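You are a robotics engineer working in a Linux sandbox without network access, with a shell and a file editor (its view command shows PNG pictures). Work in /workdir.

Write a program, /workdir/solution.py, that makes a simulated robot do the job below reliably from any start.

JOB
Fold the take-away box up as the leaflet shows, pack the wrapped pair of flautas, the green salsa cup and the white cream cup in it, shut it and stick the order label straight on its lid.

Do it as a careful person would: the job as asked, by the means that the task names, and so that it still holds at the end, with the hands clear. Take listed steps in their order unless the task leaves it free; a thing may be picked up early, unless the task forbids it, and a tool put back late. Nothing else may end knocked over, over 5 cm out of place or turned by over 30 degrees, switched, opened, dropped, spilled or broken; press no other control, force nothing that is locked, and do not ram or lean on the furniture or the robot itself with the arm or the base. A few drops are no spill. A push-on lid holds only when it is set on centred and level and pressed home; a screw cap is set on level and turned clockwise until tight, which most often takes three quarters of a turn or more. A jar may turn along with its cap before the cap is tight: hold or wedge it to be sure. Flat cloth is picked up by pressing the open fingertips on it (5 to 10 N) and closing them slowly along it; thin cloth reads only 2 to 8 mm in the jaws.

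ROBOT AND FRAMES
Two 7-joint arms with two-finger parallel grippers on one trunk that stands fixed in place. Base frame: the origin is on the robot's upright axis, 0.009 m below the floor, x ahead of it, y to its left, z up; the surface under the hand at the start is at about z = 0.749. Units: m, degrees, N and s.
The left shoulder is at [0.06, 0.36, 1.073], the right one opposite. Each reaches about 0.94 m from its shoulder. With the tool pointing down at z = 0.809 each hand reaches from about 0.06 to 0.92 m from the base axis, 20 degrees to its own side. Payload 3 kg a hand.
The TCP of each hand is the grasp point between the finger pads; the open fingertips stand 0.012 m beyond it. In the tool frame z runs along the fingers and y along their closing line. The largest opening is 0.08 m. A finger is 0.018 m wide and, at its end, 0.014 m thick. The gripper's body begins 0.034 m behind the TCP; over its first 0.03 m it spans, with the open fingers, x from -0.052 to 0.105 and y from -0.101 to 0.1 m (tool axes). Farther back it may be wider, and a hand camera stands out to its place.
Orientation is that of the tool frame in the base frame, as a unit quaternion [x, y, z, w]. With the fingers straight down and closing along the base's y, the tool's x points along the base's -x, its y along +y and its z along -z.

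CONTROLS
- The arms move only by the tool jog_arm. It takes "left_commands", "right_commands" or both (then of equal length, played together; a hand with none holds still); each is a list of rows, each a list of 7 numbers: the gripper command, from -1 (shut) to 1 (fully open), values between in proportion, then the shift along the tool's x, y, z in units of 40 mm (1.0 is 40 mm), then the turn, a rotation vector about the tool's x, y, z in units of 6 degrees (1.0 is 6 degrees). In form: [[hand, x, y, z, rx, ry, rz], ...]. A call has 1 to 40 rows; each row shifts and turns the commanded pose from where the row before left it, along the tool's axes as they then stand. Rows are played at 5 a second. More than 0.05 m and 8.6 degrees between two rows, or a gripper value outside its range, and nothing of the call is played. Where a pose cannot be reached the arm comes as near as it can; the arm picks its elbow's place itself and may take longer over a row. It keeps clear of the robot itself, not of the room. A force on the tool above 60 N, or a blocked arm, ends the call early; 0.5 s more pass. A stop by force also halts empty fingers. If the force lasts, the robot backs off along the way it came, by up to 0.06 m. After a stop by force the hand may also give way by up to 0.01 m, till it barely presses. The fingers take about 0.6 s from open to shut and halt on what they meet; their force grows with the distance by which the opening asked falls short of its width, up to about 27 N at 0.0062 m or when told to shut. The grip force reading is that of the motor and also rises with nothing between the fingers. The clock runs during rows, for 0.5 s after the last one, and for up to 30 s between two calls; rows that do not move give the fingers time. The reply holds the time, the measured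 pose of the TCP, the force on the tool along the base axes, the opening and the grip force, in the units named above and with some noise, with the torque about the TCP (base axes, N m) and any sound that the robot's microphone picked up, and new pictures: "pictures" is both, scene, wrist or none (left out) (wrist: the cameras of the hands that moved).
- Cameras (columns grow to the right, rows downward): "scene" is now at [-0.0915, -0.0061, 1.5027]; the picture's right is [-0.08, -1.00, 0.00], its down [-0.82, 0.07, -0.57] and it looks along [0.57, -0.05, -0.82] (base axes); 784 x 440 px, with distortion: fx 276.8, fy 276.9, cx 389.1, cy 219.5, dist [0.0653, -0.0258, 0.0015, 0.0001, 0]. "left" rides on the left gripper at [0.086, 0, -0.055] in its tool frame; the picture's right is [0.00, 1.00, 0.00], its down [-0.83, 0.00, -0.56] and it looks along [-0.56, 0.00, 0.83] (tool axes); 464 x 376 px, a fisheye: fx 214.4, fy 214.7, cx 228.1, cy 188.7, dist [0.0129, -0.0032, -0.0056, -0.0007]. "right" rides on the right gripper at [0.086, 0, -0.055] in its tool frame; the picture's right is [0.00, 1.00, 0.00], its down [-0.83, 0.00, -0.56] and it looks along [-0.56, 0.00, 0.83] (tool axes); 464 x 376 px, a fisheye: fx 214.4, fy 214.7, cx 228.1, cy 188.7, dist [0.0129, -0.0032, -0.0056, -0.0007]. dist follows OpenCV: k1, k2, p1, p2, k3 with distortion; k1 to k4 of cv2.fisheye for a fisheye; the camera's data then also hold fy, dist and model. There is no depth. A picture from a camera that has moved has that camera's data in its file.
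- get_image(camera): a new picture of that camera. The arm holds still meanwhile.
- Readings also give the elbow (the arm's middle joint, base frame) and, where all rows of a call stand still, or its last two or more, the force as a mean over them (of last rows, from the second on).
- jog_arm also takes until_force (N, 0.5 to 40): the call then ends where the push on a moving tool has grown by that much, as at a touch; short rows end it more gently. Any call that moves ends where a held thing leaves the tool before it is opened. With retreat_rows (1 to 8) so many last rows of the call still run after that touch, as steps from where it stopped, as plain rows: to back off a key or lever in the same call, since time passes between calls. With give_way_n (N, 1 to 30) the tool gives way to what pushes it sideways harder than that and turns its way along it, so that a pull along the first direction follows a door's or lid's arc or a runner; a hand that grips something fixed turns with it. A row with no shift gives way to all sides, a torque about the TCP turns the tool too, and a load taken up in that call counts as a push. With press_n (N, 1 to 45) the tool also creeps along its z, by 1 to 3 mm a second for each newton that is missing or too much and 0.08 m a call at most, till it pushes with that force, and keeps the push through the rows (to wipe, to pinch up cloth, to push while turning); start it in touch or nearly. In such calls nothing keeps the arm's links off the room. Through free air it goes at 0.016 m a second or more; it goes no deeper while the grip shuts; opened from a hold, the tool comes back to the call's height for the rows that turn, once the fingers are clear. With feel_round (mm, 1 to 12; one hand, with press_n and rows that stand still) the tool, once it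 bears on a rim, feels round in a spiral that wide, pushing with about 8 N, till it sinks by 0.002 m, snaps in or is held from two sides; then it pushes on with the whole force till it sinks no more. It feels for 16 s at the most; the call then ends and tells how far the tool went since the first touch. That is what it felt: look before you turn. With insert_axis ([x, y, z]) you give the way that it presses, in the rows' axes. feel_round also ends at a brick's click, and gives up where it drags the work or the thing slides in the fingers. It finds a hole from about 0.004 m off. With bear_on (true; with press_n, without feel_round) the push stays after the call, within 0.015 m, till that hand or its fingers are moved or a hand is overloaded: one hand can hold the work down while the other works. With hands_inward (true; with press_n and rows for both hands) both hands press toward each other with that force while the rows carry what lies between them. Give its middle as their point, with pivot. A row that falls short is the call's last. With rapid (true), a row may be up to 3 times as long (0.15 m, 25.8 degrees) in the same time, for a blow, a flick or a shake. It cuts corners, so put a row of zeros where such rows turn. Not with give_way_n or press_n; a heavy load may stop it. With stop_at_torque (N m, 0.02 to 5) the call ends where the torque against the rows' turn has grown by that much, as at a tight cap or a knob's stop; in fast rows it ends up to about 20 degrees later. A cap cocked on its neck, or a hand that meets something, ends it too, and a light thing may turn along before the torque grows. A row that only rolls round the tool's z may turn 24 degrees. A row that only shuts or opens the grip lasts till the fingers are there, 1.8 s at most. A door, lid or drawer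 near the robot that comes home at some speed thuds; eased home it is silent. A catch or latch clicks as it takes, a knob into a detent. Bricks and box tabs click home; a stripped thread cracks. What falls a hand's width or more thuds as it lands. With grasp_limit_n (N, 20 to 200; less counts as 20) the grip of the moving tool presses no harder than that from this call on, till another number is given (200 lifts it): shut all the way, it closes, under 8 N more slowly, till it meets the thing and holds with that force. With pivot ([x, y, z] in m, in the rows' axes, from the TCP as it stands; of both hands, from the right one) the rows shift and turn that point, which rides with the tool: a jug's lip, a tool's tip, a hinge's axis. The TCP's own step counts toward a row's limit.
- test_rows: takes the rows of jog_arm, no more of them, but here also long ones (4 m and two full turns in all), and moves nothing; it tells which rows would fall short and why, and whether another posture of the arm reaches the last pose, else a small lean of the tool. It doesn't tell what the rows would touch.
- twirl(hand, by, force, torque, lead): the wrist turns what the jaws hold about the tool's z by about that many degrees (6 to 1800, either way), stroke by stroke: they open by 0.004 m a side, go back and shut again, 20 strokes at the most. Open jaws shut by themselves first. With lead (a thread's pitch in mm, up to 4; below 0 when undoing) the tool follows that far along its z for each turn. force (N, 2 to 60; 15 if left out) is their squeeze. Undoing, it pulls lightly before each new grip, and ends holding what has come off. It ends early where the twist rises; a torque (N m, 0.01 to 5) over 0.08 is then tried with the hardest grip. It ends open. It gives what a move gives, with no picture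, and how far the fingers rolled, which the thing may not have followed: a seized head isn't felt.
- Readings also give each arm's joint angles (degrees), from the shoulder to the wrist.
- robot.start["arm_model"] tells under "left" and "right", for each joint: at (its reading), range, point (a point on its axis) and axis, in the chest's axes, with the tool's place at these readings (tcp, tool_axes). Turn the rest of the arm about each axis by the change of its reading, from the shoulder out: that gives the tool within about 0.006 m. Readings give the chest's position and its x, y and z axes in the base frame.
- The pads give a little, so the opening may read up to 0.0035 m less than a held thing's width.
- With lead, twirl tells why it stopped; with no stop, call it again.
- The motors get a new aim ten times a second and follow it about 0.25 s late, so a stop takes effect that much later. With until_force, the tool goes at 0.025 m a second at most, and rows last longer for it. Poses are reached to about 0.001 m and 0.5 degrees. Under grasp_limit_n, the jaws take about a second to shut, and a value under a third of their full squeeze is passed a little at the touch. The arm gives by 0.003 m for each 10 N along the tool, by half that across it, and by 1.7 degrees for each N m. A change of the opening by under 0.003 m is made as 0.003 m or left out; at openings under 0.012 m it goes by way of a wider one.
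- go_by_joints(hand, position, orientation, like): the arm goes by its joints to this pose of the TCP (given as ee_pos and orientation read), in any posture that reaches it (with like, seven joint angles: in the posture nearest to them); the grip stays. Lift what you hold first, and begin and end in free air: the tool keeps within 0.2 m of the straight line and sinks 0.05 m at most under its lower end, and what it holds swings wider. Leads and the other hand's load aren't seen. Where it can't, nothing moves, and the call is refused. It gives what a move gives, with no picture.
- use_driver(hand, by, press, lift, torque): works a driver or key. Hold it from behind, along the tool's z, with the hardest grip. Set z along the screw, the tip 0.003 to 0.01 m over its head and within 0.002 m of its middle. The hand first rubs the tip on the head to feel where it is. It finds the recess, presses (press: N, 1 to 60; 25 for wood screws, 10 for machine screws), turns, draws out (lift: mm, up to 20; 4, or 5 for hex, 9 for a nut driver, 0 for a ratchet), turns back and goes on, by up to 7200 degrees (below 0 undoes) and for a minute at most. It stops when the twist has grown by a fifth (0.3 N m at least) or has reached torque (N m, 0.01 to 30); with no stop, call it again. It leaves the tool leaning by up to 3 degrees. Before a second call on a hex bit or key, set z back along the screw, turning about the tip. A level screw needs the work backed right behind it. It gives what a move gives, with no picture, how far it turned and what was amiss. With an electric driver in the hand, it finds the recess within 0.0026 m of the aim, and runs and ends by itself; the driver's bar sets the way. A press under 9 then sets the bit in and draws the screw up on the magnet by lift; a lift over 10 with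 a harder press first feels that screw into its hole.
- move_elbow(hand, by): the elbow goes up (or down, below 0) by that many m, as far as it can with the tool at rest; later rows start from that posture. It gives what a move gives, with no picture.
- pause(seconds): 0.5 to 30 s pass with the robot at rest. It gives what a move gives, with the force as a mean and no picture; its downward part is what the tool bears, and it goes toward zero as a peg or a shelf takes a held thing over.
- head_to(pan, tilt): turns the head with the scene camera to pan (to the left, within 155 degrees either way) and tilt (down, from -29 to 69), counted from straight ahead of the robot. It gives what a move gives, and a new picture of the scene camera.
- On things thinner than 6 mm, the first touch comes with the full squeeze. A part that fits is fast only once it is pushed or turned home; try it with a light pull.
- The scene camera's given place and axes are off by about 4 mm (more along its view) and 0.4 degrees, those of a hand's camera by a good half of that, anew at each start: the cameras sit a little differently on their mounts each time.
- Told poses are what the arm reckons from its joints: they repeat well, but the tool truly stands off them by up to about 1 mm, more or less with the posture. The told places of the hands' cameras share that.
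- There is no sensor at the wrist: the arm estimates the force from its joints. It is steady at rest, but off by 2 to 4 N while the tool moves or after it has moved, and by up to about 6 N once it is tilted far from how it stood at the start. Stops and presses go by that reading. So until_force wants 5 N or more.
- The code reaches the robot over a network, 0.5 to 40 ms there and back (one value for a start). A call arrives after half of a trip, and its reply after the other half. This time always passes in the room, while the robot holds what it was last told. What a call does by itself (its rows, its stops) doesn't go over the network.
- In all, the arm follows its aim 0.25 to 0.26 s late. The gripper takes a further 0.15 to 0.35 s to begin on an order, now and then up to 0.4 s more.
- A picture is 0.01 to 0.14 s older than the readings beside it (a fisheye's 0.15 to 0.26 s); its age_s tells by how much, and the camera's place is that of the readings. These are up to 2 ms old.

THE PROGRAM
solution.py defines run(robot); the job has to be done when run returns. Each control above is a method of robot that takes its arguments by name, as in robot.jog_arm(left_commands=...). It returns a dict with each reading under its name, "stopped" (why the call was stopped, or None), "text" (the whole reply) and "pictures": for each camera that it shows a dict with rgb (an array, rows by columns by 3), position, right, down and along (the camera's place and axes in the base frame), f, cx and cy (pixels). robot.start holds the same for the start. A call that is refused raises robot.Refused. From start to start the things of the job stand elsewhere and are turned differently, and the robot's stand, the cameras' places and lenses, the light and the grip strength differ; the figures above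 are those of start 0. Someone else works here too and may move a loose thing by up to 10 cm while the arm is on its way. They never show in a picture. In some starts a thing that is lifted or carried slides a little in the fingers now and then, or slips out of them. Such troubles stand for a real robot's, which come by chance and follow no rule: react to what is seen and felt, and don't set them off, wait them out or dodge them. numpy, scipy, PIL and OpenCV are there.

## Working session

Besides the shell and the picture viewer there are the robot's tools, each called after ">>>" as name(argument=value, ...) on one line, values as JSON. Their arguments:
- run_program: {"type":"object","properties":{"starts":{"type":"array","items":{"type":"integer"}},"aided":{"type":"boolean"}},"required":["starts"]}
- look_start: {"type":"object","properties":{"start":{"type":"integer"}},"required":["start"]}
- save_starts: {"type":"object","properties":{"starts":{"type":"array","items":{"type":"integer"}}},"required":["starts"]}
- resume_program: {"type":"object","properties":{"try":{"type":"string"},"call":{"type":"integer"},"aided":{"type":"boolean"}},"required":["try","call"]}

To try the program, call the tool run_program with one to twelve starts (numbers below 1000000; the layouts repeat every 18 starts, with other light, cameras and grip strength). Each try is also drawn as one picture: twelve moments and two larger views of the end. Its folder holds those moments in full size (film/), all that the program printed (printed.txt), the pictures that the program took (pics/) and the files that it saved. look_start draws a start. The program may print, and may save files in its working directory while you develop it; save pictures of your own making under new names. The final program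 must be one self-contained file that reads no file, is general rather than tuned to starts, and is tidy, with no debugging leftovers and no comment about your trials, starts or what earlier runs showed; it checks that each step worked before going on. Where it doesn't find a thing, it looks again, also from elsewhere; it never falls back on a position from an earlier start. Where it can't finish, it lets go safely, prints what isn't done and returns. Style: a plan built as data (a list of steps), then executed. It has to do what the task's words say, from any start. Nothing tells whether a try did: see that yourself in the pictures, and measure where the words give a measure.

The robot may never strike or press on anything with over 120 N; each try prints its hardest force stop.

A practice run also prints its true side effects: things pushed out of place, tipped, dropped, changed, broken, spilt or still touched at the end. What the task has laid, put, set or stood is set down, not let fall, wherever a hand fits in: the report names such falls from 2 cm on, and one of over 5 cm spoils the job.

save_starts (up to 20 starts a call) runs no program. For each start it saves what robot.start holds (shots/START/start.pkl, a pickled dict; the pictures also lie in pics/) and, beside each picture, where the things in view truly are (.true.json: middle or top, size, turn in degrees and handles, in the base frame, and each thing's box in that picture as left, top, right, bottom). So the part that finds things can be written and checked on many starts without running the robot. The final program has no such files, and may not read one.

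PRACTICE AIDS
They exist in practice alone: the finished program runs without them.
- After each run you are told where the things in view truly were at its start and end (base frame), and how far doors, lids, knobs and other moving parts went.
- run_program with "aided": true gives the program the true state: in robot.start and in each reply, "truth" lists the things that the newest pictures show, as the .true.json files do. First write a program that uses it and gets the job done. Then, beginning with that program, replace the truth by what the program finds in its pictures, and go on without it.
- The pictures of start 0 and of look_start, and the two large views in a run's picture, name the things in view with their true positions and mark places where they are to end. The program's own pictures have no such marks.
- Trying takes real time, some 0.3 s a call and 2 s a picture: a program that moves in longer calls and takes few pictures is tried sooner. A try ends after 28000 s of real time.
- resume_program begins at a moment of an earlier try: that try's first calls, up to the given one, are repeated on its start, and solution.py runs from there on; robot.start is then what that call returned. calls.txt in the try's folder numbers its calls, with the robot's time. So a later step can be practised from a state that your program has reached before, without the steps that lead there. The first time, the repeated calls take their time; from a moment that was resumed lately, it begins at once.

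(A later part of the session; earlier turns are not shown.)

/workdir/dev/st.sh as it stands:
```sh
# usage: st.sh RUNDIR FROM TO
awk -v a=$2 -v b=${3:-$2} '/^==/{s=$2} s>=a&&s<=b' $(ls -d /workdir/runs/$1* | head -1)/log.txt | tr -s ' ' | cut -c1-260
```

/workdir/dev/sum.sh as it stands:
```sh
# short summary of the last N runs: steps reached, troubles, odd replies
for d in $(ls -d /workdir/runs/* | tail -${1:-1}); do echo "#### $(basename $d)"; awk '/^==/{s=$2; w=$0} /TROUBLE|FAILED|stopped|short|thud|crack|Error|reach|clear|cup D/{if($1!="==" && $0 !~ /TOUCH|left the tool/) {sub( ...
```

>>> run_program(starts=[8,1,9,10,11,12,13,14], aided=true)

```text
start 8: the program ran to its end; ended at 427 s after 288 calls; force stops 0; side effects: order flautas is still touched; order salsa is still touched; picture: runs/087_start8/film.png
truly, at the start (base frame, m): take-away box middle [0.448, -0.156, 0.75], turned -39.0 degrees; wrapped pair of flautas middle [0.579, 0.287, 0.77], turned -91.0 degrees; take-away box inside top [0.45, -0.153, 0.752], turned -39.0 degrees; green salsa cup middle [0.479, 0.327, 0.769], turned -91.0 degrees; white cream cup middle [0.479, 0.25, 0.769], turned -91.0 degrees; order label middle [0.404, -0.467, 0.824], turned -87.0 degrees; pink prep board middle [0.521, 0.288, 0.753], turned -91.0 degrees; take-away box tuck flap middle [0.618, 0.056, 0.75], turned to -0.0 degrees (shut 90.0, open 0.0); take-away box right outer wall middle [0.55, -0.238, 0.75], turned to 0.0 degrees (shut 90.0, open 0.0); take-away box right front ear middle [0.486, -0.304, 0.75], turned to -0.0 degrees (shut 90.0, open 0.0); take-away box right wall top middle [0.577, -0.259, 0.75], turned to 0.0 degrees (shut 90.0, open 0.0); take-away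 box front wall middle [0.39, -0.229, 0.75], turned to 0.0 degrees (shut 90.0, open 0.0); take-away box left lid wing middle [0.477, 0.057, 0.75], turned to 0.0 degrees (shut 90.0, open 0.0); take-away box right inner wall middle [0.604, -0.281, 0.75], turned to 0.0 degrees (shut 90.0, open 0.0); striped tortilla cloth middle [0.722, 0.422, 0.767], its own corners [[0.824, 0.377, 0.753], [0.78, 0.461, 0.756], [0.671, 0.399, 0.757], [0.759, 0.415, 0.771]], 19% lying open; take-away box right back ear middle [0.601, -0.161, 0.75], turned to 0.0 degrees (shut 90.0, open 0.0)
truly, at the end (base frame, m): take-away box middle [0.483, -0.025, 0.75], turned -91.0 degrees; wrapped pair of flautas middle [0.486, -0.024, 0.765], turned -91.0 degrees; green salsa cup middle [0.453, -0.053, 0.788], turned -19.0 degrees; white cream cup middle [0.479, 0.25, 0.769], turned -91.0 degrees; order label middle [0.404, -0.467, 0.824], turned -87.0 degrees; take-away box front wall middle [0.421, -0.024, 0.782], turned to 89.6 degrees (shut 90.0, open 0.0); take-away box right inner wall middle [0.482, -0.116, 0.783], turned to 95.6 degrees (shut 90.0, open 0.0); take-away box right outer wall middle [0.482, -0.123, 0.782], turned to 89.6 degrees (shut 90.0, open 0.0); take-away box right wall top middle [0.482, -0.12, 0.814], turned to 83.7 degrees (shut 90.0, open 0.0); take-away box back wall middle [0.544, -0.025, 0.782], turned to 90.1 degrees (shut 90.0, open 0.0); take-away box left inner wall middle [0.484, 0.067, 0.783], turned to 92.5 degrees (shut 90.0, open 0.0); take-away box left wall top middle [0.484, 0.07, 0.814], turned to 86.9 degrees (shut 90.0, open 0.0); take-away box left outer wall middle [0.484, 0.074, 0.782], turned to 89.6 degrees (shut 90.0, open 0.0); take-away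 box lid middle [0.595, -0.026, 0.845], turned to -58.4 degrees (shut 90.0, open 0.0); take-away box right lid wing middle [0.583, -0.117, 0.865], turned to 80.6 degrees (shut 90.0, open 0.0); take-away box left lid wing middle [0.585, 0.065, 0.865], turned to 81.6 degrees (shut 90.0, open 0.0)
truly, parts that move: take-away box tuck flap turns from 90 (shut) to 0 (open) degrees: -0 at the start, -0.4 to 124.8 on the way, 69.4 at the end; take-away box right outer wall turns from 90 (shut) to 0 (open) degrees: 0 at the start, 0 to 90.8 on the way, 89.6 at the end; take-away box right front ear turns from 90 (shut) to 0 (open) degrees: -0 at the start, -0 to 139.6 on the way, 89.5 at the end; take-away box right wall top turns from 90 (shut) to 0 (open) degrees: 0 at the start, 0 to 98.9 on the way, 83.7 at the end; take-away box front wall turns from 90 (shut) to 0 (open) degrees: 0 at the start, -13.9 to 90 on the way, 89.6 at the end; take-away box left lid wing turns from 90 (shut) to 0 (open) degrees: 0 at the start, -3.7 to 146.4 on the way, 81.6 at the end; take-away box right inner wall turns from 90 (shut) to 0 (open) degrees: 0 at the start, 0 to 113.2 on the way, 95.6 at the end; take-away box right back ear turns from 90 (shut) to 0 (open) degrees: 0 at the start, 0 to 132.6 on the way, 89.5 at the end
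Trying to pack the salsa cup: the box has been moved
Trying to pack the salsa cup: something is in the way of the salsa cup
Trying to pack the salsa cup: something is in the way of the salsa cup
Trying to pack the salsa cup: something is in the way of the salsa cup

start 1: the program ran to its end; ended at 645 s after 439 calls; force stops 0; side effects: none; picture: runs/087_start1/film.png
truly, at the start (base frame, m): take-away box middle [0.5, -0.256, 0.743], turned -62.0 degrees; wrapped pair of flautas middle [0.57, 0.17, 0.762], turned -91.0 degrees; take-away box inside top [0.504, -0.255, 0.744], turned -62.0 degrees; green salsa cup middle [0.477, 0.214, 0.762], turned -91.0 degrees; white cream cup middle [0.475, 0.13, 0.762], turned -91.0 degrees; order label middle [0.431, -0.565, 0.817], turned -98.0 degrees; pink prep board middle [0.516, 0.171, 0.745], turned -91.0 degrees; take-away box front wall middle [0.418, -0.3, 0.743], turned to 0.0 degrees (shut 90.0, open 0.0); take-away box right front ear middle [0.476, -0.407, 0.743], turned to -0.0 degrees (shut 90.0, open 0.0); take-away box left lid wing middle [0.613, -0.073, 0.743], turned to 0.0 degrees (shut 90.0, open 0.0); take-away box right outer wall middle [0.561, -0.372, 0.743], turned to 0.0 degrees (shut 90.0, open 0.0); label feeder middle [0.456, -0.568, 0.779], turned -98.0 degrees; take-away box left front ear middle [0.362, -0.191, 0.743], turned to -0.0 degrees (shut 90.0, open 0.0); take-away box left back ear middle [0.525, -0.105, 0.743], turned to 0.0 degrees (shut 90.0, open 0.0); take-away box right wall top middle [0.577, -0.402, 0.743], turned to 0.0 degrees (shut 90.0, open 0.0); take-away box left inner wall middle [0.408, -0.08, 0.743], turned to 0.0 degrees (shut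 90.0, open 0.0)
truly, at the end (base frame, m): order label middle [0.451, -0.088, 0.806], turned -91.0 degrees; take-away box right wall top middle [0.447, -0.147, 0.806], turned to 90.5 degrees (shut 90.0, open 0.0); take-away box lid middle [0.447, -0.052, 0.804], turned to 91.5 degrees (shut 90.0, open 0.0); take-away box left wall top middle [0.446, 0.043, 0.806], turned to 90.1 degrees (shut 90.0, open 0.0); take-away box back wall middle [0.508, -0.052, 0.775], turned to 90.7 degrees (shut 90.0, open 0.0); take-away box right outer wall middle [0.447, -0.151, 0.775], turned to 89.6 degrees (shut 90.0, open 0.0); take-away box right lid wing middle [0.448, -0.14, 0.78], turned to 89.0 degrees (shut 90.0, open 0.0); take-away box right inner wall middle [0.447, -0.144, 0.775], turned to 88.9 degrees (shut 90.0, open 0.0); take-away box left inner wall middle [0.446, 0.039, 0.775], turned to 89.3 degrees (shut 90.0, open 0.0); take-away box left outer wall middle [0.446, 0.046, 0.775], turned to 89.6 degrees (shut 90.0, open 0.0); take-away box tuck flap middle [0.388, -0.053, 0.773], turned to 88.1 degrees (shut 90.0, open 0.0); take-away box front wall middle [0.385, -0.053, 0.774], turned to 89.4 degrees (shut 90.0, open 0.0); pink prep board middle [0.516, 0.171, 0.745], turned -91.0 degrees; label feeder middle [0.457, -0.569, 0.779], turned -98.0 degrees
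truly, parts that move: take-away box front wall turns from 90 (shut) to 0 (open) degrees: 0 at the start, -13.9 to 90 on the way, 89.4 at the end; take-away box right front ear turns from 90 (shut) to 0 (open) degrees: -0 at the start, -0 to 141.9 on the way, 89.5 at the end; take-away box left lid wing turns from 90 (shut) to 0 (open) degrees: 0 at the start, -3.7 to 145 on the way, 89 at the end; take-away box right outer wall turns from 90 (shut) to 0 (open) degrees: 0 at the start, 0 to 90.9 on the way, 89.6 at the end; take-away box left front ear turns from 90 (shut) to 0 (open) degrees: -0 at the start, -0 to 141.2 on the way, 89.5 at the end; take-away box left back ear turns from 90 (shut) to 0 (open) degrees: 0 at the start, 0 to 138.8 on the way, 89.5 at the end; take-away box right wall top turns from 90 (shut) to 0 (open) degrees: 0 at the start, 0 to 99.2 on the way, 90.5 at the end; take-away box left inner wall turns from 90 (shut) to 0 (open) degrees: 0 at the start, 0 to 109.7 on the way, 89.3 at the end
Trying to pack the flautas: the flautas are not in the fingers

start 9: the program ran to its end; ended at 616 s after 422 calls; force stops 0; side effects: none; picture: runs/087_start9/film.png
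truly, at the start (base frame, m): take-away box middle [0.531, 0.013, 0.749], turned -56.0 degrees; wrapped pair of flautas middle [0.447, 0.337, 0.768], turned 107.0 degrees; take-away box inside top [0.534, 0.015, 0.75], turned -56.0 degrees; green salsa cup middle [0.552, 0.327, 0.767], turned 107.0 degrees; white cream cup middle [0.53, 0.402, 0.767], turned 107.0 degrees; order label middle [0.5, -0.428, 0.822], turned -59.0 degrees; pink prep board middle [0.501, 0.353, 0.751], turned 107.0 degrees; take-away box right front ear middle [0.522, -0.139, 0.749], turned to -0.0 degrees (shut 90.0, open 0.0); take-away box left lid wing middle [0.624, 0.208, 0.749], turned to 0.0 degrees (shut 90.0, open 0.0); take-away box right outer wall middle [0.603, -0.095, 0.749], turned to 0.0 degrees (shut 90.0, open 0.0); take-away box front wall middle [0.454, -0.038, 0.749], turned to 0.0 degrees (shut 90.0, open 0.0); take-away box right wall top middle [0.622, -0.124, 0.749], turned to 0.0 degrees (shut 90.0, open 0.0); take-away box left back ear middle [0.54, 0.166, 0.749], turned to 0.0 degrees (shut 90.0, open 0.0); take-away box right inner wall middle [0.641, -0.153, 0.749], turned to 0.0 degrees (shut 90.0, open 0.0); take-away box left inner wall middle [0.421, 0.179, 0.749], turned to 0.0 degrees (shut 90.0, open 0.0); take-away box left wall top middle [0.44, 0.151, 0.749], turned to 0.0 degrees (shut 90.0, open 0.0)
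truly, at the end (base frame, m): order label middle [0.452, 0.009, 0.811], turned -91.0 degrees; take-away box right wall top middle [0.446, -0.052, 0.812], turned to 88.8 degrees (shut 90.0, open 0.0); take-away box lid middle [0.447, 0.043, 0.809], turned to 91.5 degrees (shut 90.0, open 0.0); take-away box left wall top middle [0.446, 0.139, 0.812], turned to 90.5 degrees (shut 90.0, open 0.0); take-away box back wall middle [0.507, 0.043, 0.78], turned to 90.7 degrees (shut 90.0, open 0.0); take-away box right outer wall middle [0.446, -0.055, 0.781], turned to 89.6 degrees (shut 90.0, open 0.0); take-away box right lid wing middle [0.447, -0.044, 0.786], turned to 89.1 degrees (shut 90.0, open 0.0); take-away box right inner wall middle [0.446, -0.048, 0.781], turned to 90.6 degrees (shut 90.0, open 0.0); take-away box left inner wall middle [0.446, 0.135, 0.781], turned to 88.9 degrees (shut 90.0, open 0.0); take-away box left outer wall middle [0.446, 0.142, 0.781], turned to 89.6 degrees (shut 90.0, open 0.0); take-away box tuck flap middle [0.387, 0.044, 0.779], turned to 88.1 degrees (shut 90.0, open 0.0); take-away box front wall middle [0.384, 0.044, 0.78], turned to 89.4 degrees (shut 90.0, open 0.0); label feeder middle [0.523, -0.415, 0.785], turned -59.0 degrees; pink prep board middle [0.503, 0.355, 0.751], turned 106.0 degrees; box leaflet middle [0.896, -0.093, 0.88], turned -101.0 degrees
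truly, parts that move: take-away box right front ear turns from 90 (shut) to 0 (open) degrees: -0 at the start, -0 to 140.1 on the way, 89.5 at the end; take-away box left lid wing turns from 90 (shut) to 0 (open) degrees: 0 at the start, -4 to 145.6 on the way, 89.1 at the end; take-away box right outer wall turns from 90 (shut) to 0 (open) degrees: 0 at the start, 0 to 91 on the way, 89.6 at the end; take-away box front wall turns from 90 (shut) to 0 (open) degrees: 0 at the start, -13.7 to 89.6 on the way, 89.4 at the end; take-away box right wall top turns from 90 (shut) to 0 (open) degrees: 0 at the start, 0 to 99.3 on the way, 88.8 at the end; take-away box left back ear turns from 90 (shut) to 0 (open) degrees: 0 at the start, -0.1 to 136.7 on the way, 89.5 at the end; take-away box right inner wall turns from 90 (shut) to 0 (open) degrees: 0 at the start, 0 to 110.2 on the way, 90.6 at the end; take-away box left inner wall turns from 90 (shut) to 0 (open) degrees: 0 at the start, 0 to 108.7 on the way, 88.9 at the end

start 10: the program ran to its end; ended at 618 s after 426 calls; force stops 0; side effects: none; picture: runs/087_start10/film.png
truly, at the start (base frame, m): take-away box middle [0.503, -0.11, 0.74], turned -121.0 degrees; wrapped pair of flautas middle [0.575, 0.247, 0.759], turned -94.0 degrees; take-away box inside top [0.506, -0.112, 0.742], turned -121.0 degrees; green salsa cup middle [0.479, 0.291, 0.758], turned -94.0 degrees; white cream cup middle [0.474, 0.216, 0.758], turned -94.0 degrees; order label middle [0.492, -0.474, 0.814], turned -126.0 degrees; take-away box back wall middle [0.583, -0.158, 0.74], turned to -0.0 degrees (shut 90.0, open 0.0); take-away box right outer wall middle [0.435, -0.22, 0.74], turned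 to 0.0 degrees (shut 90.0, open 0.0); take-away box right back ear middle [0.518, -0.262, 0.74], turned to 0.0 degrees (shut 90.0, open 0.0); take-away box right wall top middle [0.417, -0.25, 0.74], turned to 0.0 degrees (shut 90.0, open 0.0); take-away box front wall middle [0.424, -0.061, 0.74], turned to 0.0 degrees (shut 90.0, open 0.0); take-away box right front ear middle [0.361, -0.166, 0.74], turned to -0.0 degrees (shut 90.0, open 0.0); take-away box right inner wall middle [0.399, -0.28, 0.74], turned to 0.0 degrees (shut 90.0, open 0.0); take-away box lid middle [0.661, -0.206, 0.74], turned to -0.0 degrees (shut 90.0, open 0.0); take-away box right lid wing middle [0.604, -0.3, 0.74], turned to 0.0 degrees (shut 90.0, open 0.0); take-away box left outer wall middle [0.571, 0.001, 0.74], turned to 0.0 degrees (shut 90.0, open 0.0)
truly, at the end (base frame, m): order label middle [0.448, -0.058, 0.803], turned -93.0 degrees; take-away box right wall top middle [0.444, -0.117, 0.803], turned to 89.3 degrees (shut 90.0, open 0.0); take-away box lid middle [0.446, -0.021, 0.801], turned to 91.5 degrees (shut 90.0, open 0.0); take-away box left wall top middle [0.445, 0.074, 0.803], turned to 89.9 degrees (shut 90.0, open 0.0); take-away box back wall middle [0.506, -0.022, 0.772], turned to 90.7 degrees (shut 90.0, open 0.0); take-away box right outer wall middle [0.444, -0.12, 0.772], turned to 89.6 degrees (shut 90.0, open 0.0); take-away box right lid wing middle [0.445, -0.109, 0.777], turned to 89.1 degrees (shut 90.0, open 0.0); take-away box right inner wall middle [0.444, -0.113, 0.772], turned to 90.1 degrees (shut 90.0, open 0.0); take-away box left inner wall middle [0.445, 0.07, 0.772], turned to 89.5 degrees (shut 90.0, open 0.0); take-away box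 left outer wall middle [0.445, 0.077, 0.772], turned to 89.6 degrees (shut 90.0, open 0.0); take-away box tuck flap middle [0.386, -0.021, 0.77], turned to 88.1 degrees (shut 90.0, open 0.0); take-away box front wall middle [0.383, -0.021, 0.771], turned to 89.4 degrees (shut 90.0, open 0.0); label feeder middle [0.514, -0.489, 0.776], turned -126.0 degrees; pink prep board middle [0.518, 0.252, 0.743], turned -94.0 degrees
truly, parts that move: take-away box back wall turns from 90 (shut) to 0 (open) degrees: -0 at the start, -0 to 135.7 on the way, 90.7 at the end; take-away box right outer wall turns from 90 (shut) to 0 (open) degrees: 0 at the start, 0 to 90.7 on the way, 89.6 at the end; take-away box right back ear turns from 90 (shut) to 0 (open) degrees: 0 at the start, 0 to 133.7 on the way, 89.5 at the end; take-away box right wall top turns from 90 (shut) to 0 (open) degrees: 0 at the start, 0 to 99.2 on the way, 89.3 at the end; take-away box front wall turns from 90 (shut) to 0 (open) degrees: 0 at the start, -14.7 to 89.7 on the way, 89.4 at the end; take-away box right front ear turns from 90 (shut) to 0 (open) degrees: -0 at the start, -0 to 142 on the way, 89.5 at the end; take-away box right inner wall turns from 90 (shut) to 0 (open) degrees: 0 at the start, 0 to 109.3 on the way, 90.1 at the end; take-away box lid turns from 90 (shut) to 0 (open) degrees: -0 at the start, -100.1 to 91.5 on the way, 91.5 at the end
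Trying to pack the salsa cup: the box has been moved

start 11: the program ran to its end; ended at 627 s after 427 calls; force stops 0; side effects: none; picture: runs/087_start11/film.png
truly, at the start (base frame, m): take-away box middle [0.479, 0.01, 0.746], turned -138.0 degrees; wrapped pair of flautas middle [0.495, 0.356, 0.766], turned -100.0 degrees; take-away box inside top [0.482, 0.007, 0.748], turned -138.0 degrees; green salsa cup middle [0.403, 0.411, 0.766], turned -100.0 degrees; white cream cup middle [0.39, 0.335, 0.766], turned -100.0 degrees; order label middle [0.518, -0.478, 0.82], turned -58.0 degrees; pink prep board middle [0.438, 0.366, 0.749], turned -100.0 degrees; take-away box left front ear middle [0.509, 0.16, 0.746], turned to -0.0 degrees (shut 90.0, open 0.0); take-away box back wall middle [0.542, -0.059, 0.746], turned to -0.0 degrees (shut 90.0, open 0.0); take-away box right back ear middle [0.45, -0.14, 0.746], turned to 0.0 degrees (shut 90.0, open 0.0); take-away box right outer wall middle [0.383, -0.077, 0.746], turned to 0.0 degrees (shut 90.0, open 0.0); take-away box right wall top middle [0.357, -0.1, 0.746], turned to 0.0 degrees (shut 90.0, open 0.0); take-away box right lid wing middle [0.521, -0.202, 0.746], turned to 0.0 degrees (shut 90.0, open 0.0); take-away box lid middle [0.603, -0.127, 0.746], turned to 0.0 degrees (shut 90.0, open 0.0); take-away box front wall middle [0.417, 0.079, 0.746], turned to 0.0 degrees (shut 90.0, open 0.0); take-away box right inner wall middle [0.331, -0.123, 0.746], turned to 0.0 degrees (shut 90.0, open 0.0)
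truly, at the end (base frame, m): order label middle [0.444, -0.056, 0.809], turned -91.0 degrees; take-away box right wall top middle [0.44, -0.117, 0.809], turned to 88.7 degrees (shut 90.0, open 0.0); take-away box lid middle [0.441, -0.022, 0.807], turned to 91.4 degrees (shut 90.0, open 0.0); take-away box left wall top middle [0.44, 0.074, 0.809], turned to 89.5 degrees (shut 90.0, open 0.0); take-away box back wall middle [0.501, -0.021, 0.778], turned to 90.8 degrees (shut 90.0, open 0.0); take-away box right outer wall middle [0.44, -0.12, 0.778], turned to 89.6 degrees (shut 90.0, open 0.0); take-away box right lid wing middle [0.441, -0.109, 0.783], turned to 89.1 degrees (shut 90.0, open 0.0); take-away box right inner wall middle [0.44, -0.113, 0.778], turned to 90.6 degrees (shut 90.0, open 0.0); take-away box left inner wall middle [0.44, 0.07, 0.778], turned to 89.9 degrees (shut 90.0, open 0.0); take-away box left outer wall middle [0.44, 0.077, 0.778], turned to 89.6 degrees (shut 90.0, open 0.0); take-away box tuck flap middle [0.381, -0.022, 0.776], turned to 88.1 degrees (shut 90.0, open 0.0); take-away box front wall middle [0.378, -0.022, 0.777], turned to 89.4 degrees (shut 90.0, open 0.0); label feeder middle [0.54, -0.464, 0.782], turned -58.0 degrees; pink prep board middle [0.439, 0.366, 0.749], turned -100.0 degrees
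truly, parts that move: take-away box left front ear turns from 90 (shut) to 0 (open) degrees: -0 at the start, -0.1 to 143.3 on the way, 89.5 at the end; take-away box back wall turns from 90 (shut) to 0 (open) degrees: -0 at the start, -0 to 135.5 on the way, 90.8 at the end; take-away box right back ear turns from 90 (shut) to 0 (open) degrees: 0 at the start, 0 to 131.8 on the way, 89.5 at the end; take-away box right outer wall turns from 90 (shut) to 0 (open) degrees: 0 at the start, -0.1 to 90.7 on the way, 89.6 at the end; take-away box right wall top turns from 90 (shut) to 0 (open) degrees: 0 at the start, 0 to 99.1 on the way, 88.7 at the end; take-away box right lid wing turns from 90 (shut) to 0 (open) degrees: 0 at the start, -0.1 to 147 on the way, 89.1 at the end; take-away box lid turns from 90 (shut) to 0 (open) degrees: 0 at the start, -99.8 to 91.5 on the way, 91.4 at the end; take-away box front wall turns from 90 (shut) to 0 (open) degrees: 0 at the start, -14.5 to 89.8 on the way, 89.4 at the end

start 12: the program ran to its end; ended at 615 s after 427 calls; force stops 0; side effects: none; picture: runs/087_start12/film.png
truly, at the start (base frame, m): take-away box middle [0.587, -0.03, 0.735], turned -119.0 degrees; wrapped pair of flautas middle [0.617, 0.378, 0.754], turned -74.0 degrees; take-away box inside top [0.591, -0.032, 0.736], turned -119.0 degrees; green salsa cup middle [0.517, 0.39, 0.754], turned -74.0 degrees; white cream cup middle [0.538, 0.314, 0.754], turned -74.0 degrees; order label middle [0.573, -0.389, 0.809], turned -72.0 degrees; pink prep board middle [0.565, 0.363, 0.737], turned -74.0 degrees; take-away box right back ear middle [0.608, -0.182, 0.735], turned to 0.0 degrees (shut 90.0, open 0.0);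 take-away box right outer wall middle [0.524, -0.144, 0.735], turned to 0.0 degrees (shut 90.0, open 0.0); take-away box right wall top middle [0.507, -0.175, 0.735], turned to 0.0 degrees (shut 90.0, open 0.0); take-away box right inner wall middle [0.491, -0.205, 0.735], turned to 0.0 degrees (shut 90.0, open 0.0); take-away box right lid wing middle [0.696, -0.217, 0.735], turned to 0.0 degrees (shut 90.0, open 0.0); take-away box back wall middle [0.669, -0.075, 0.735], turned to -0.0 degrees (shut 90.0, open 0.0); label feeder middle [0.597, -0.381, 0.771], turned -72.0 degrees; take-away box right front ear middle [0.448, -0.093, 0.735], turned to -0.0 degrees (shut 90.0, open 0.0); take-away box lid middle [0.749, -0.12, 0.735], turned to -0.0 degrees (shut 90.0, open 0.0)
truly, at the end (base frame, m): order label middle [0.512, -0.022, 0.798], turned -90.0 degrees; take-away box right wall top middle [0.507, -0.082, 0.798], turned to 87.7 degrees (shut 90.0, open 0.0); take-away box lid middle [0.507, 0.013, 0.796], turned to 91.5 degrees (shut 90.0, open 0.0); take-away box left wall top middle [0.505, 0.108, 0.798], turned to 90.1 degrees (shut 90.0, open 0.0); take-away box back wall middle [0.567, 0.014, 0.767], turned to 90.7 degrees (shut 90.0, open 0.0); take-away box right outer wall middle [0.508, -0.085, 0.767], turned to 89.6 degrees (shut 90.0, open 0.0); take-away box right lid wing middle [0.508, -0.074, 0.772], turned to 89.1 degrees (shut 90.0, open 0.0); take-away box right inner wall middle [0.507, -0.078, 0.767], turned to 91.6 degrees (shut 90.0, open 0.0); take-away box left inner wall middle [0.505, 0.104, 0.767], turned to 89.2 degrees (shut 90.0, open 0.0); take-away box left outer wall middle [0.505, 0.112, 0.767], turned to 89.6 degrees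 (shut 90.0, open 0.0); take-away box tuck flap middle [0.448, 0.012, 0.765], turned to 88.1 degrees (shut 90.0, open 0.0); take-away box front wall middle [0.444, 0.012, 0.766], turned to 89.4 degrees (shut 90.0, open 0.0); label feeder middle [0.597, -0.381, 0.771], turned -72.0 degrees; pink prep board middle [0.566, 0.366, 0.737], turned -75.0 degrees; box leaflet middle [0.983, 0.065, 0.866], turned -90.0 degrees
truly, parts that move: take-away box right back ear turns from 90 (shut) to 0 (open) degrees: 0 at the start, 0 to 132.4 on the way, 89.5 at the end; take-away box right outer wall turns from 90 (shut) to 0 (open) degrees: 0 at the start, 0 to 91 on the way, 89.6 at the end; take-away box right wall top turns from 90 (shut) to 0 (open) degrees: 0 at the start, 0 to 99.4 on the way, 87.7 at the end; take-away box right inner wall turns from 90 (shut) to 0 (open) degrees: 0 at the start, 0 to 109.8 on the way, 91.6 at the end; take-away box right lid wing turns from 90 (shut) to 0 (open) degrees: 0 at the start, 0 to 147.9 on the way, 89.1 at the end; take-away box back wall turns from 90 (shut) to 0 (open) degrees: -0 at the start, -0 to 135.6 on the way, 90.7 at the end; take-away box right front ear turns from 90 (shut) to 0 (open) degrees: -0 at the start, -0 to 143 on the way, 89.5 at the end; take-away box lid turns from 90 (shut) to 0 (open) degrees: -0 at the start, -99.7 to 91.5 on the way, 91.5 at the end
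Trying to pack the salsa cup: the box has been moved

start 13: the program ran to its end; ended at 608 s after 423 calls; force stops 0; side effects: none; picture: runs/087_start13/film.png
truly, at the start (base frame, m): take-away box middle [0.533, 0.114, 0.746], turned -134.0 degrees; wrapped pair of flautas middle [0.5, 0.517, 0.765], turned -22.0 degrees; take-away box inside top [0.536, 0.111, 0.748], turned -134.0 degrees; green salsa cup middle [0.428, 0.447, 0.765], turned -22.0 degrees; white cream cup middle [0.502, 0.417, 0.765], turned -22.0 degrees; order label middle [0.533, -0.37, 0.82], turned -63.0 degrees; take-away box right back ear middle [0.515, -0.038, 0.746], turned to 0.0 degrees (shut 90.0, open 0.0); take-away box right outer wall middle [0.443, 0.02, 0.746], turned to 0.0 degrees (shut 90.0, open 0.0); take-away box back wall middle [0.6, 0.05, 0.746], turned to -0.0 degrees (shut 90.0, open 0.0); take-away box right wall top middle [0.419, -0.006, 0.746], turned to 0.0 degrees (shut 90.0, open 0.0); take-away box right lid wing middle [0.591, -0.094, 0.746], turned to 0.0 degrees (shut 90.0, open 0.0); pink prep board middle [0.48, 0.468, 0.749], turned -22.0 degrees; take-away box right inner wall middle [0.396, -0.03, 0.746], turned to 0.0 degrees (shut 90.0, open 0.0); take-away box lid middle [0.666, -0.013, 0.746], turned to 0.0 degrees (shut 90.0, open 0.0); take-away box right front ear middle [0.382, 0.088, 0.746], turned to -0.0 degrees (shut 90.0, open 0.0); take-away box front wall middle [0.466, 0.178, 0.746], turned to 0.0 degrees (shut 90.0, open 0.0)
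truly, at the end (base frame, m): order label middle [0.461, -0.012, 0.809], turned -91.0 degrees; take-away box right wall top middle [0.456, -0.072, 0.81], turned to 89.7 degrees (shut 90.0, open 0.0); take-away box lid middle [0.457, 0.023, 0.807], turned to 91.5 degrees (shut 90.0, open 0.0); take-away box left wall top middle [0.456, 0.118, 0.81], turned to 90.2 degrees (shut 90.0, open 0.0); take-away box back wall middle [0.517, 0.023, 0.778], turned to 90.7 degrees (shut 90.0, open 0.0); take-away box right outer wall middle [0.456, -0.075, 0.778], turned to 89.6 degrees (shut 90.0, open 0.0); take-away box right lid wing middle [0.457, -0.064, 0.784], turned to 89.0 degrees (shut 90.0, open 0.0); take-away box right inner wall middle [0.456, -0.068, 0.779], turned to 89.7 degrees (shut 90.0, open 0.0); take-away box left inner wall middle [0.456, 0.114, 0.778], turned to 89.1 degrees (shut 90.0, open 0.0); take-away box left outer wall middle [0.456, 0.122, 0.778], turned to 89.6 degrees (shut 90.0, open 0.0); take-away box tuck flap middle [0.397, 0.023, 0.777], turned to 88.1 degrees (shut 90.0, open 0.0); take-away box front wall middle [0.394, 0.023, 0.778], turned to 89.4 degrees (shut 90.0, open 0.0); label feeder middle [0.556, -0.358, 0.782], turned -63.0 degrees; box leaflet middle [0.944, 0.131, 0.878], turned -86.0 degrees
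truly, parts that move: take-away box right back ear turns from 90 (shut) to 0 (open) degrees: 0 at the start, 0 to 130.6 on the way, 89.5 at the end; take-away box right outer wall turns from 90 (shut) to 0 (open) degrees: 0 at the start, -0.1 to 91 on the way, 89.6 at the end; take-away box back wall turns from 90 (shut) to 0 (open) degrees: -0 at the start, -0 to 134.8 on the way, 90.7 at the end; take-away box right wall top turns from 90 (shut) to 0 (open) degrees: 0 at the start, 0 to 98.6 on the way, 89.7 at the end; take-away box right lid wing turns from 90 (shut) to 0 (open) degrees: 0 at the start, -0.5 to 146.3 on the way, 89 at the end; take-away box right inner wall turns from 90 (shut) to 0 (open) degrees: 0 at the start, 0 to 109.9 on the way, 89.7 at the end; take-away box lid turns from 90 (shut) to 0 (open) degrees: 0 at the start, -101 to 91.5 on the way, 91.5 at the end; take-away box right front ear turns from 90 (shut) to 0 (open) degrees: -0 at the start, -0 to 141.6 on the way, 89.5 at the end

start 14: the program ran to its end; ended at 598 s after 421 calls; force stops 0; side effects: none; picture: runs/087_start14/film.png
truly, at the start (base frame, m): take-away box middle [0.506, -0.002, 0.741], turned -96.0 degrees; wrapped pair of flautas middle [0.502, 0.328, 0.76], turned -78.0 degrees; take-away box inside top [0.509, -0.003, 0.743], turned -96.0 degrees; green salsa cup middle [0.4, 0.346, 0.76], turned -78.0 degrees; white cream cup middle [0.415, 0.272, 0.76], turned -78.0 degrees; order label middle [0.583, -0.401, 0.815], turned -75.0 degrees; take-away box right wall top middle [0.487, -0.166, 0.741], turned to 0.0 degrees (shut 90.0, open 0.0); take-away box right outer wall middle [0.491, -0.131, 0.741], turned to 0.0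 degrees (shut 90.0, open 0.0); take-away box right inner wall middle [0.483, -0.2, 0.741], turned to 0.0 degrees (shut 90.0, open 0.0); take-away box left inner wall middle [0.528, 0.196, 0.741], turned to 0.0 degrees (shut 90.0, open 0.0); pink prep board middle [0.447, 0.317, 0.743], turned -78.0 degrees; take-away box right back ear middle [0.583, -0.134, 0.741], turned to 0.0 degrees (shut 90.0, open 0.0); take-away box left wall top middle [0.524, 0.162, 0.741], turned to 0.0 degrees (shut 90.0, open 0.0); take-away box left outer wall middle [0.52, 0.127, 0.741], turned to 0.0 degrees (shut 90.0, open 0.0); take-away box right front ear middle [0.401, -0.113, 0.741], turned to -0.0 degrees (shut 90.0, open 0.0); take-away box left front ear middle [0.428, 0.13, 0.741], turned to -0.0 degrees (shut 90.0, open 0.0)
truly, at the end (base frame, m): order label middle [0.455, -0.055, 0.804], turned -92.0 degrees; take-away box right wall top middle [0.448, -0.115, 0.804], turned to 89.0 degrees (shut 90.0, open 0.0); take-away box lid middle [0.45, -0.02, 0.802], turned to 91.5 degrees (shut 90.0, open 0.0); take-away box left wall top middle [0.451, 0.075, 0.804], turned to 92.6 degrees (shut 90.0, open 0.0); take-away box back wall middle [0.511, -0.021, 0.773], turned to 90.7 degrees (shut 90.0, open 0.0); take-away box right outer wall middle [0.448, -0.119, 0.773], turned to 89.6 degrees (shut 90.0, open 0.0); take-away box right lid wing middle [0.449, -0.107, 0.778], turned to 89.1 degrees (shut 90.0, open 0.0); take-away box right inner wall middle [0.448, -0.111, 0.773], turned to 90.3 degrees (shut 90.0, open 0.0); take-away box left inner wall middle [0.451, 0.071, 0.773], turned to 86.7 degrees (shut 90.0, open 0.0); take-away box left outer wall middle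 [0.451, 0.078, 0.773], turned to 89.6 degrees (shut 90.0, open 0.0); take-away box tuck flap middle [0.391, -0.019, 0.771], turned to 88.1 degrees (shut 90.0, open 0.0); take-away box front wall middle [0.388, -0.019, 0.772], turned to 89.4 degrees (shut 90.0, open 0.0); label feeder middle [0.61, -0.394, 0.777], turned -75.0 degrees; pink prep board middle [0.447, 0.317, 0.743], turned -78.0 degrees; box leaflet middle [0.905, 0.101, 0.872], turned -89.0 degrees
truly, parts that move: take-away box right wall top turns from 90 (shut) to 0 (open) degrees: 0 at the start, 0 to 99.2 on the way, 89 at the end; take-away box right outer wall turns from 90 (shut) to 0 (open) degrees: 0 at the start, 0 to 90.8 on the way, 89.6 at the end; take-away box right inner wall turns from 90 (shut) to 0 (open) degrees: 0 at the start, 0 to 114.3 on the way, 90.3 at the end; take-away box left inner wall turns from 90 (shut) to 0 (open) degrees: 0 at the start, 0 to 114.3 on the way, 86.7 at the end; take-away box right back ear turns from 90 (shut) to 0 (open) degrees: 0 at the start, -0.1 to 133.7 on the way, 89.5 at the end; take-away box left wall top turns from 90 (shut) to 0 (open) degrees: 0 at the start, 0 to 99.2 on the way, 92.6 at the end; take-away box left outer wall turns from 90 (shut) to 0 (open) degrees: 0 at the start, -1.2 to 90.4 on the way, 89.6 at the end; take-away box right front ear turns from 90 (shut) to 0 (open) degrees: -0 at the start, -0 to 140 on the way, 89.5 at the end
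```

```bash
cd /workdir; sh dev/sum.sh 8 | grep -v "cup D"
```

```text
#### 087_start1
3: t57 L[4 75 152] d[-92 -1 13] w3.1 left SHORT: row 1 (row 1: the arm would meet the other arm; short by 0.006 m and 0.0 degrees) :: box[-75 1 64] y-0 t72 BW=68 FW=25 L=4
25:TROUBLE the flautas are not in the fingers
END box[1 1 1] y-0 t0 BW=91 L=92 TF=88 flaut[35 -4 15] y-0 t0 salsa[-21 -57 15] y63 t0 cream[-22 30 15] y29 t0 label[4 -35 64] y-1 t2
#### 087_start10
26:TROUBLE the box has been moved
END box[0 1 1] y1 t0 BW=91 L=92 flaut[30 -1 16] y1 t0 salsa[-21 -57 14] y64 t0 cream[-21 35 14] y26 t0 label[4 -36 64] y-2 t2
#### 087_start11
END box[-0 0 1] y0 t0 BW=91 L=91 TF=88 flaut[34 -1 16] y0 t0 salsa[-27 -57 16] y63 t0 cream[-25 33 16] y20 t0 label[4 -34 64] y-1 t2
#### 087_start12
26:TROUBLE the box has been moved
END box[-0 1 1] y0 t0 BW=91 L=92 RIW=92 RWT=88 TF=88 flaut[29 0 15] y-1 t0 salsa[-25 -53 15] y63 t0 cream[-28 36 15] y46 t0 label[5 -34 64] y-1 t2
#### 087_start13
7: t153 R[-9 -93 46] d[0 -2 4] w47.0 g2 F[-1 -6 5] right SHORT: row 20 (row 20: the arm would meet the other arm; short by 0.003 m and 6.0 degrees) 
END box[1 0 1] y0 t0 BW=91 L=92 flaut[33 -6 16] y0 t0 salsa[-25 -59 15] y-82 t0 cream[-22 26 15] y-81 t0 label[6 -35 64] y-1 t2
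#### 087_start14
END box[-0 0 1] y-0 t0 BW=91 L=92 LIW=87 LWT=93 TF=88 flaut[32 2 16] y1 t0 salsa[-26 -54 15] y62 t0 cream[-25 31 15] y43 t0 label[5 -35 64] y-1 t2
#### 087_start8
26:TROUBLE the box has been moved
26:TROUBLE something is in the way of the salsa cup
26:TROUBLE something is in the way of the salsa cup
26:TROUBLE something is in the way of the salsa cup
== 26 pack the salsa cup @237
#### 087_start9
END box[-0 -0 2] y-0 t0 BW=91 L=92 TF=88 flaut[32 -6 16] y-1 t0 salsa[-23 -56 15] y58 t0 cream[-24 28 15] y48 t0 label[6 -34 64] y-1 t2
```

```bash
cd /workdir && sh dev/st.sh 087_start8 25 26 | cut -c1-200 | sed 's/BW=[0-9]* //; s/[LR][LIW][WT]=[0-9]* //g' | head -64; sh dev/st.sh 087_start1 25 25 | cut -c1-200 | sed 's/BW=[0-9]* //; s/[LR][LIW][WT]=[0-9]* //g'| head -40;  sh dev/st.sh 087_start1 3 3 | cut -c1-230; grep -h "L\[-46" runs/08[57]*/log.txt | cut -c1-80
```

```text
== 25 pack the flautas @206
 t331 L[531 289 939] w80.0 
 look 18 left box[-0 0 1] y1 t0 L=-59 RWT=84
 flautas [579 288 -91] err [-0.5 0.7 0. ]
 salsa cup [482 327 0] err [ 2.5 -0.3 0. ]
 cream cup [479 253 0] err [-0.5 2.7 0. ]
 t335 L[0 0 110] w69.9 
 look 19 left box[-0 0 1] y1 t0 RWT=84
 flautas [581 289 -91] err [1.5 1.7 0. ]
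 t337 L[0 0 40] w69.9 
 look 20 left box[-0 0 1] y1 t0 RWT=84
 flautas [581 287 -91] err [ 1.5 -0.3 0. ]
 t339 L[0 0 36] w66.9 
 t341 L[0 0 8] w66.9 
 t343 L[0 0 8] w47.5 g11 
 t344 L[0 0 100] w47.5 g11 
 t348 L[-20 0 110] w47.5 g11 
 look 21 right box[-0 0 1] y1 t0 flaut[-20 0 110] y-0 t8
 box [451 -21 0] moved 3 err [ 1.6 -0.4 0.3] 
 t351 L[0 0 38] w47.5 g11 
 t352 L[0 0 26] w47.5 g11 
 t354 L[0 0 26] w57.6 
 t355 L[-4 0 80] w57.6 
 t356 L[-10 0 115] w79.6 
 look 22 left box[-0 -1 1] y1 t0 L=-59 flaut[1 0 16] y1 t0
 flautas [450 -18 -90] err [0. 2.5 0. ]
 t358 L[-90 3 90] w79.6 
 t360 L[-90 3 30] w79.6 
 t363 L[-46 3 20] w79.6 
 t364 L[-56 3 100] w79.6 
 t365 L[-10 0 115] w79.6 
 look 23 left box[30 -0 1] y1 t0 flaut[33 1 16] y-0 t0
 flautas [483 -19 -92] err [ 1. 2.3 -1. ]
 t368 L[-30 200 150] w79.6 
== 26 pack the salsa cup @237
 t371 L[492 327 939] w79.6 
 look 24 left box[30 -0 1] y1 t0 L=-59 flaut[33 1 16] y-0 t0
 salsa cup [479 328 0] err [-0.5 0.7 0. ]
 cream cup [479 252 0] err [-0.5 1.7 0. ]
 t374 L[0 0 110] w79.6 
 look 25 left box[30 -0 1] y1 t0 flaut[33 1 16] y-0 t0
 salsa cup [481 328 0] err [1.5 0.7 0. ]
 t376 L[0 0 40] w79.6 
 look 26 left box[30 -0 1] y1 t0 flaut[33 1 16] y-0 t0
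 salsa cup [480 329 0] err [0.5 1.7 0. ]
 cup D 57.8 59.0 2
 t378 L[0 0 36] w74.5 
 t380 L[0 0 8] w74.5 
 t382 L[0 0 -10] d[-0 -0 10] w74.5 stopped in row 6 (left hand): TOUCH 
 t383 L[0 0 1] w65.5 
 t384 L[0 0 1] w55.5 
 t385 L[0 0 9] w55.5 
 t387 L[0 0 105] w55.5 
 look 27 left box[30 -0 1] y1 t0 flaut[33 1 16] y-0 t0
 salsa cup None 
 t392 L[-24 -30 100] d[2 -0 2] w55.5 
 look 28 right box[30 -0 1] y1 t0 flaut[33 1 16] y-0 t0 salsa[-21 -31 111] y60 t0
 box [480 -22 -0] moved 31 err [ 0.9 -0. -0. ] 
TROUBLE the box has been moved
 look 29 left right box[-1 0 1] y0 t0 flaut[2 1 16] y-1 t0 salsa[-52 -30 111] y59 t0
 t396 L[427 -51 901] w55.5 
 t399 L[-24 -30 100] w55.5 
 look 30 right box[-1 0 1] y0 t0 L=-59 flaut[2 1 16] y-1 t0 salsa[-23 -30 110] y59 t0
 box [480 -22 -0] moved 0 err [ 0.9 0. -0. ] 
== 25 pack the flautas @205
 t344 L[525 170 932] w79.9 
 look 18 left box[1 1 1] y0 t0 RLW=81
 flautas [567 169 -91] err [-2.9 -0.8 0. ]
 salsa cup [476 213 0] err [-0.9 -0.8 0. ]
 cream cup [475 130 0] err [0.1 0.2 0. ]
 t348 L[0 0 110] w70.0 
 look 19 left box[1 1 1] y0 t0 RLW=81
 flautas [571 171 -91] err [1.1 1.2 0. ]
 t350 L[0 0 40] w70.0 
 look 20 left box[1 1 1] y0 t0 RLW=81
 flautas [571 170 -90] err [1.1 0.2 1. ]
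 t353 L[0 0 36] w67.0 
 t355 L[0 0 8] w67.0 
 t357 L[0 0 8] w47.6 g7 
 t359 L[0 0 100] w45.6 
TROUBLE the flautas are not in the fingers
 look 21 left right box[1 1 1] y0 t0 RLW=81
 t362 L[571 170 900] w45.6 
 t364 L[581 170 932] w79.6 
 look 22 left box[1 1 1] y0 t0 L=-59 RLW=81
 flautas [572 170 -91] err [ 0.1 -0.8 0. ]
 salsa cup [478 214 0] err [1.1 0.2 0. ]
 cream cup [476 130 0] err [1.1 0.2 0. ]
 t369 L[0 0 110] w69.4 
 look 23 left box[1 1 1] y0 t0 RLW=81
 flautas [572 172 -91] err [0.1 1.2 0. ]
 t371 L[0 0 40] w69.4 
 look 24 left box[1 1 1] y0 t0 RLW=81
 flautas [573 171 -92] err [ 1.1 0.2 -1. ]
 t374 L[0 0 36] w66.6 
 t375 L[0 0 8] w66.6 
 t377 L[0 0 8] w47.3 g8 
 t379 L[0 0 100] w47.3 g8 
 t382 L[-20 0 110] w47.3 g8 
 look 25 right box[1 1 1] y0 t0 flaut[-21 0 114] y0 t8
 box [450 -134 0] moved 2 err [ 0.1 -0.4 0.5] 
 t385 L[0 0 38] w47.3 g8 
 t386 L[0 0 26] w47.3 g8 
 t388 L[0 0 26] w58.5 
== 3 bend the back and front walls up @37
 t51 R[150 -260 130] w0.0 :: box[33 1 55] y-0 t47 FW=6
 t53 L[-96 75 163] w3.1 :: box[-79 -0 64] y-0 t68 BW=63 FW=28
 t56 R[150 -62 12] w0.0 :: box[-78 1 64] y-0 t69 BW=64 FW=28 L=5
 t57 R[150 -62 -1] d[-0 0 4] w0.0 F[-3 1 13] :: box[-78 1 64] y-0 t68 BW=63 FW=28 L=5
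 t57 L[4 75 152] d[-92 -1 13] w3.1 left hand out of reach, approached as far as the arm can: row 1 (row 1: the arm would meet the other arm; short by 0.006 m and 0.0 degrees) :: box[-75 1 64] y-0 t72 BW=68 FW=25 L=4
 t60 R[150 -260 130] w0.0 :: box[-74 1 64] y-0 t72 BW=68 FW=25
 t65 L[45 75 121] w3.1 F[0 1 6] :: box[-20 2 44] y-0 t136 BW=135 FW=-14
 t69 R[501 -557 942] w79.6 :: box[-20 2 44] y-0 t136 BW=135 FW=-14
 t72 L[-149 75 141] d[-0 -0 -4] w3.1 :: box[-89 2 52] y-0 t56 BW=63 FW=-2
 t75 L[-62 75 45] w3.1 :: box[0 2 2] y-0 t1 BW=62 FW=88
 t78 L[-62 75 45] w3.1 R[-20 -205 170] w79.6 :: box[1 2 2] y0 t1 BW=63
 look 6 right box[1 2 2] y0 t1 BW=64
 box [451 -164 0] moved 1 err [ 0.1 -1.3 0.2] BW 63/64
 t370 L[-46 4 20] w79.5  
 t375 L[-46 1 20] w79.6  
 t376 L[-46 2 20] w80.0  
 t356 L[-46 3 20] w79.7  
 t360 L[-46 3 20] w79.8  
 t368 L[-46 5 20] w80.0  
 t398 L[-46 2 20] w79.9  
 t370 L[-46 2 20] w79.9  
 t375 L[-46 2 20] w80.1  
 t366 L[-46 3 20] w79.8  
 t368 L[-46 0 20] w79.9  
 t358 L[-46 3 20] w79.6  
 t363 L[-46 3 20] w79.6  
 t371 L[-46 3 20] w79.9  
```

```bash
cd /workdir && for s in 1 8 9 10 11 12 13 14; do echo "# $s"; python dev/jl.py 087_start$s 3 3 | sed -n 2,7p | cut -c1-200 | awk -v s=$s 'NR==4||NR==5||s==1'; done; cat dev/jl.py
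```

```text
# 1
3 t53 L[-96 75 163] l[67 20 -8 114 4 58 -35]  
3 t56 R[150 -62 12] r[37 39 -34 122 81 56 34] arms:3(w7/fore) 
3 t57 R[150 -62 -1] r[35 40 -32 122 81 55 33] arms:5(w7/fore) 
3 t57 L[4 75 152] l[66 21 -8 113 5 59 -36] arms:1(w7/fore) SHORT
3 t60 R[150 -260 130] r[25 29 -48 120 58 71 34]  
3 t65 L[45 75 121] l[47 50 -4 72 16 89 -54]  
# 8
3 t58 L[129 75 152] l[22 35 18 91 -4 82 -56] arms:31(w7/fore2) 
3 t60 R[275 -260 130] r[40 34 -52 116 68 70 44]  
# 9
3 t63 L[129 75 152] l[56 36 -31 96 20 82 -73] arms:46(w7/fore2) 
3 t66 R[275 -260 130] r[21 35 -24 100 57 64 54]  
# 10
3 t60 L[61 75 152] l[64 40 -33 90 25 85 -70] arms:39(w7/fore2) 
3 t62 R[207 -260 130] r[15 29 -26 112 55 63 46]  
# 11
3 t63 L[129 75 152] l[69 37 -45 101 28 83 -77] arms:49(w7/fore2) 
3 t65 R[275 -260 130] r[21 30 -23 108 57 60 52]  
# 12
3 t61 L[68 75 152] l[57 41 -34 90 24 85 -74]  
3 t64 R[214 -260 130] r[11 39 -13 94 51 62 57]  
# 13
3 t61 L[109 75 152] l[62 42 -40 90 26 86 -78] arms:49(w7/fore2) 
3 t63 R[254 -260 130] r[11 34 -13 100 51 59 57]  
# 14
3 t56 L[124 75 152] l[58 41 -35 90 25 86 -72] arms:45(w7/fore2) 
3 t58 R[270 -260 130] r[12 38 -16 94 51 64 55]  
"""usage: jl.py RUN A [B] : joint angles and modelled arm clearance at the end of each move"""
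import sys,glob,re,numpy as np
sys.path.insert(0,'/workdir/dev')
from fake import *
def moves(run):
    d=sorted(glob.glob('/workdir/runs/'+run+'*'))[0]; J=iter(open(d+'/joints.txt')); s=0; f=Fake(int(re.search(r'start(\d+)',d).group(1))); rd={h:f.start[h+'_joint angles'] for h in f.q}
    for l in open(d+'/log.txt'):
        if l.startswith('=='): s=int(l.split()[1])
        if re.match(r' t\d',l):
            hs=re.findall(r' ([LR])\[[^]]*\](?: d\[[^]]*\])? w([\d.]+)',l)
            for c,w in hs:
                j=next(J); h='left' if j[0]=='1' else 'right'; rd[h]=eval(j[j.rindex('['):]); f.q[h]=to_q(h,rd[h]); f.w[h]=float(w)
            yield s,l,f,rd,['left' if c=='L' else 'right' for c,_ in hs]
if __name__=='__main__':
    a=int(sys.argv[2]); b=int(sys.argv[3]) if len(sys.argv)>3 else a
    for s,l,f,rd,hs in moves(sys.argv[1]):
        if a<=s<=b:
            m={}; f.clear(m)
            print(s,l.split()[0],' '.join(re.findall(r'[LR]\[[^]]*\]',l)),*[h[0]+str(np.round(rd[h]).astype(int).tolist()).replace(',','') for h in hs],' '.join('%s:%.0f(%s)'%(k,*v) for k,v in m.items() if k=='arms' and v[0]<50 or k=='joint' and v[0]<12), 'SHORT' if 'out of reach' in l else '')
```

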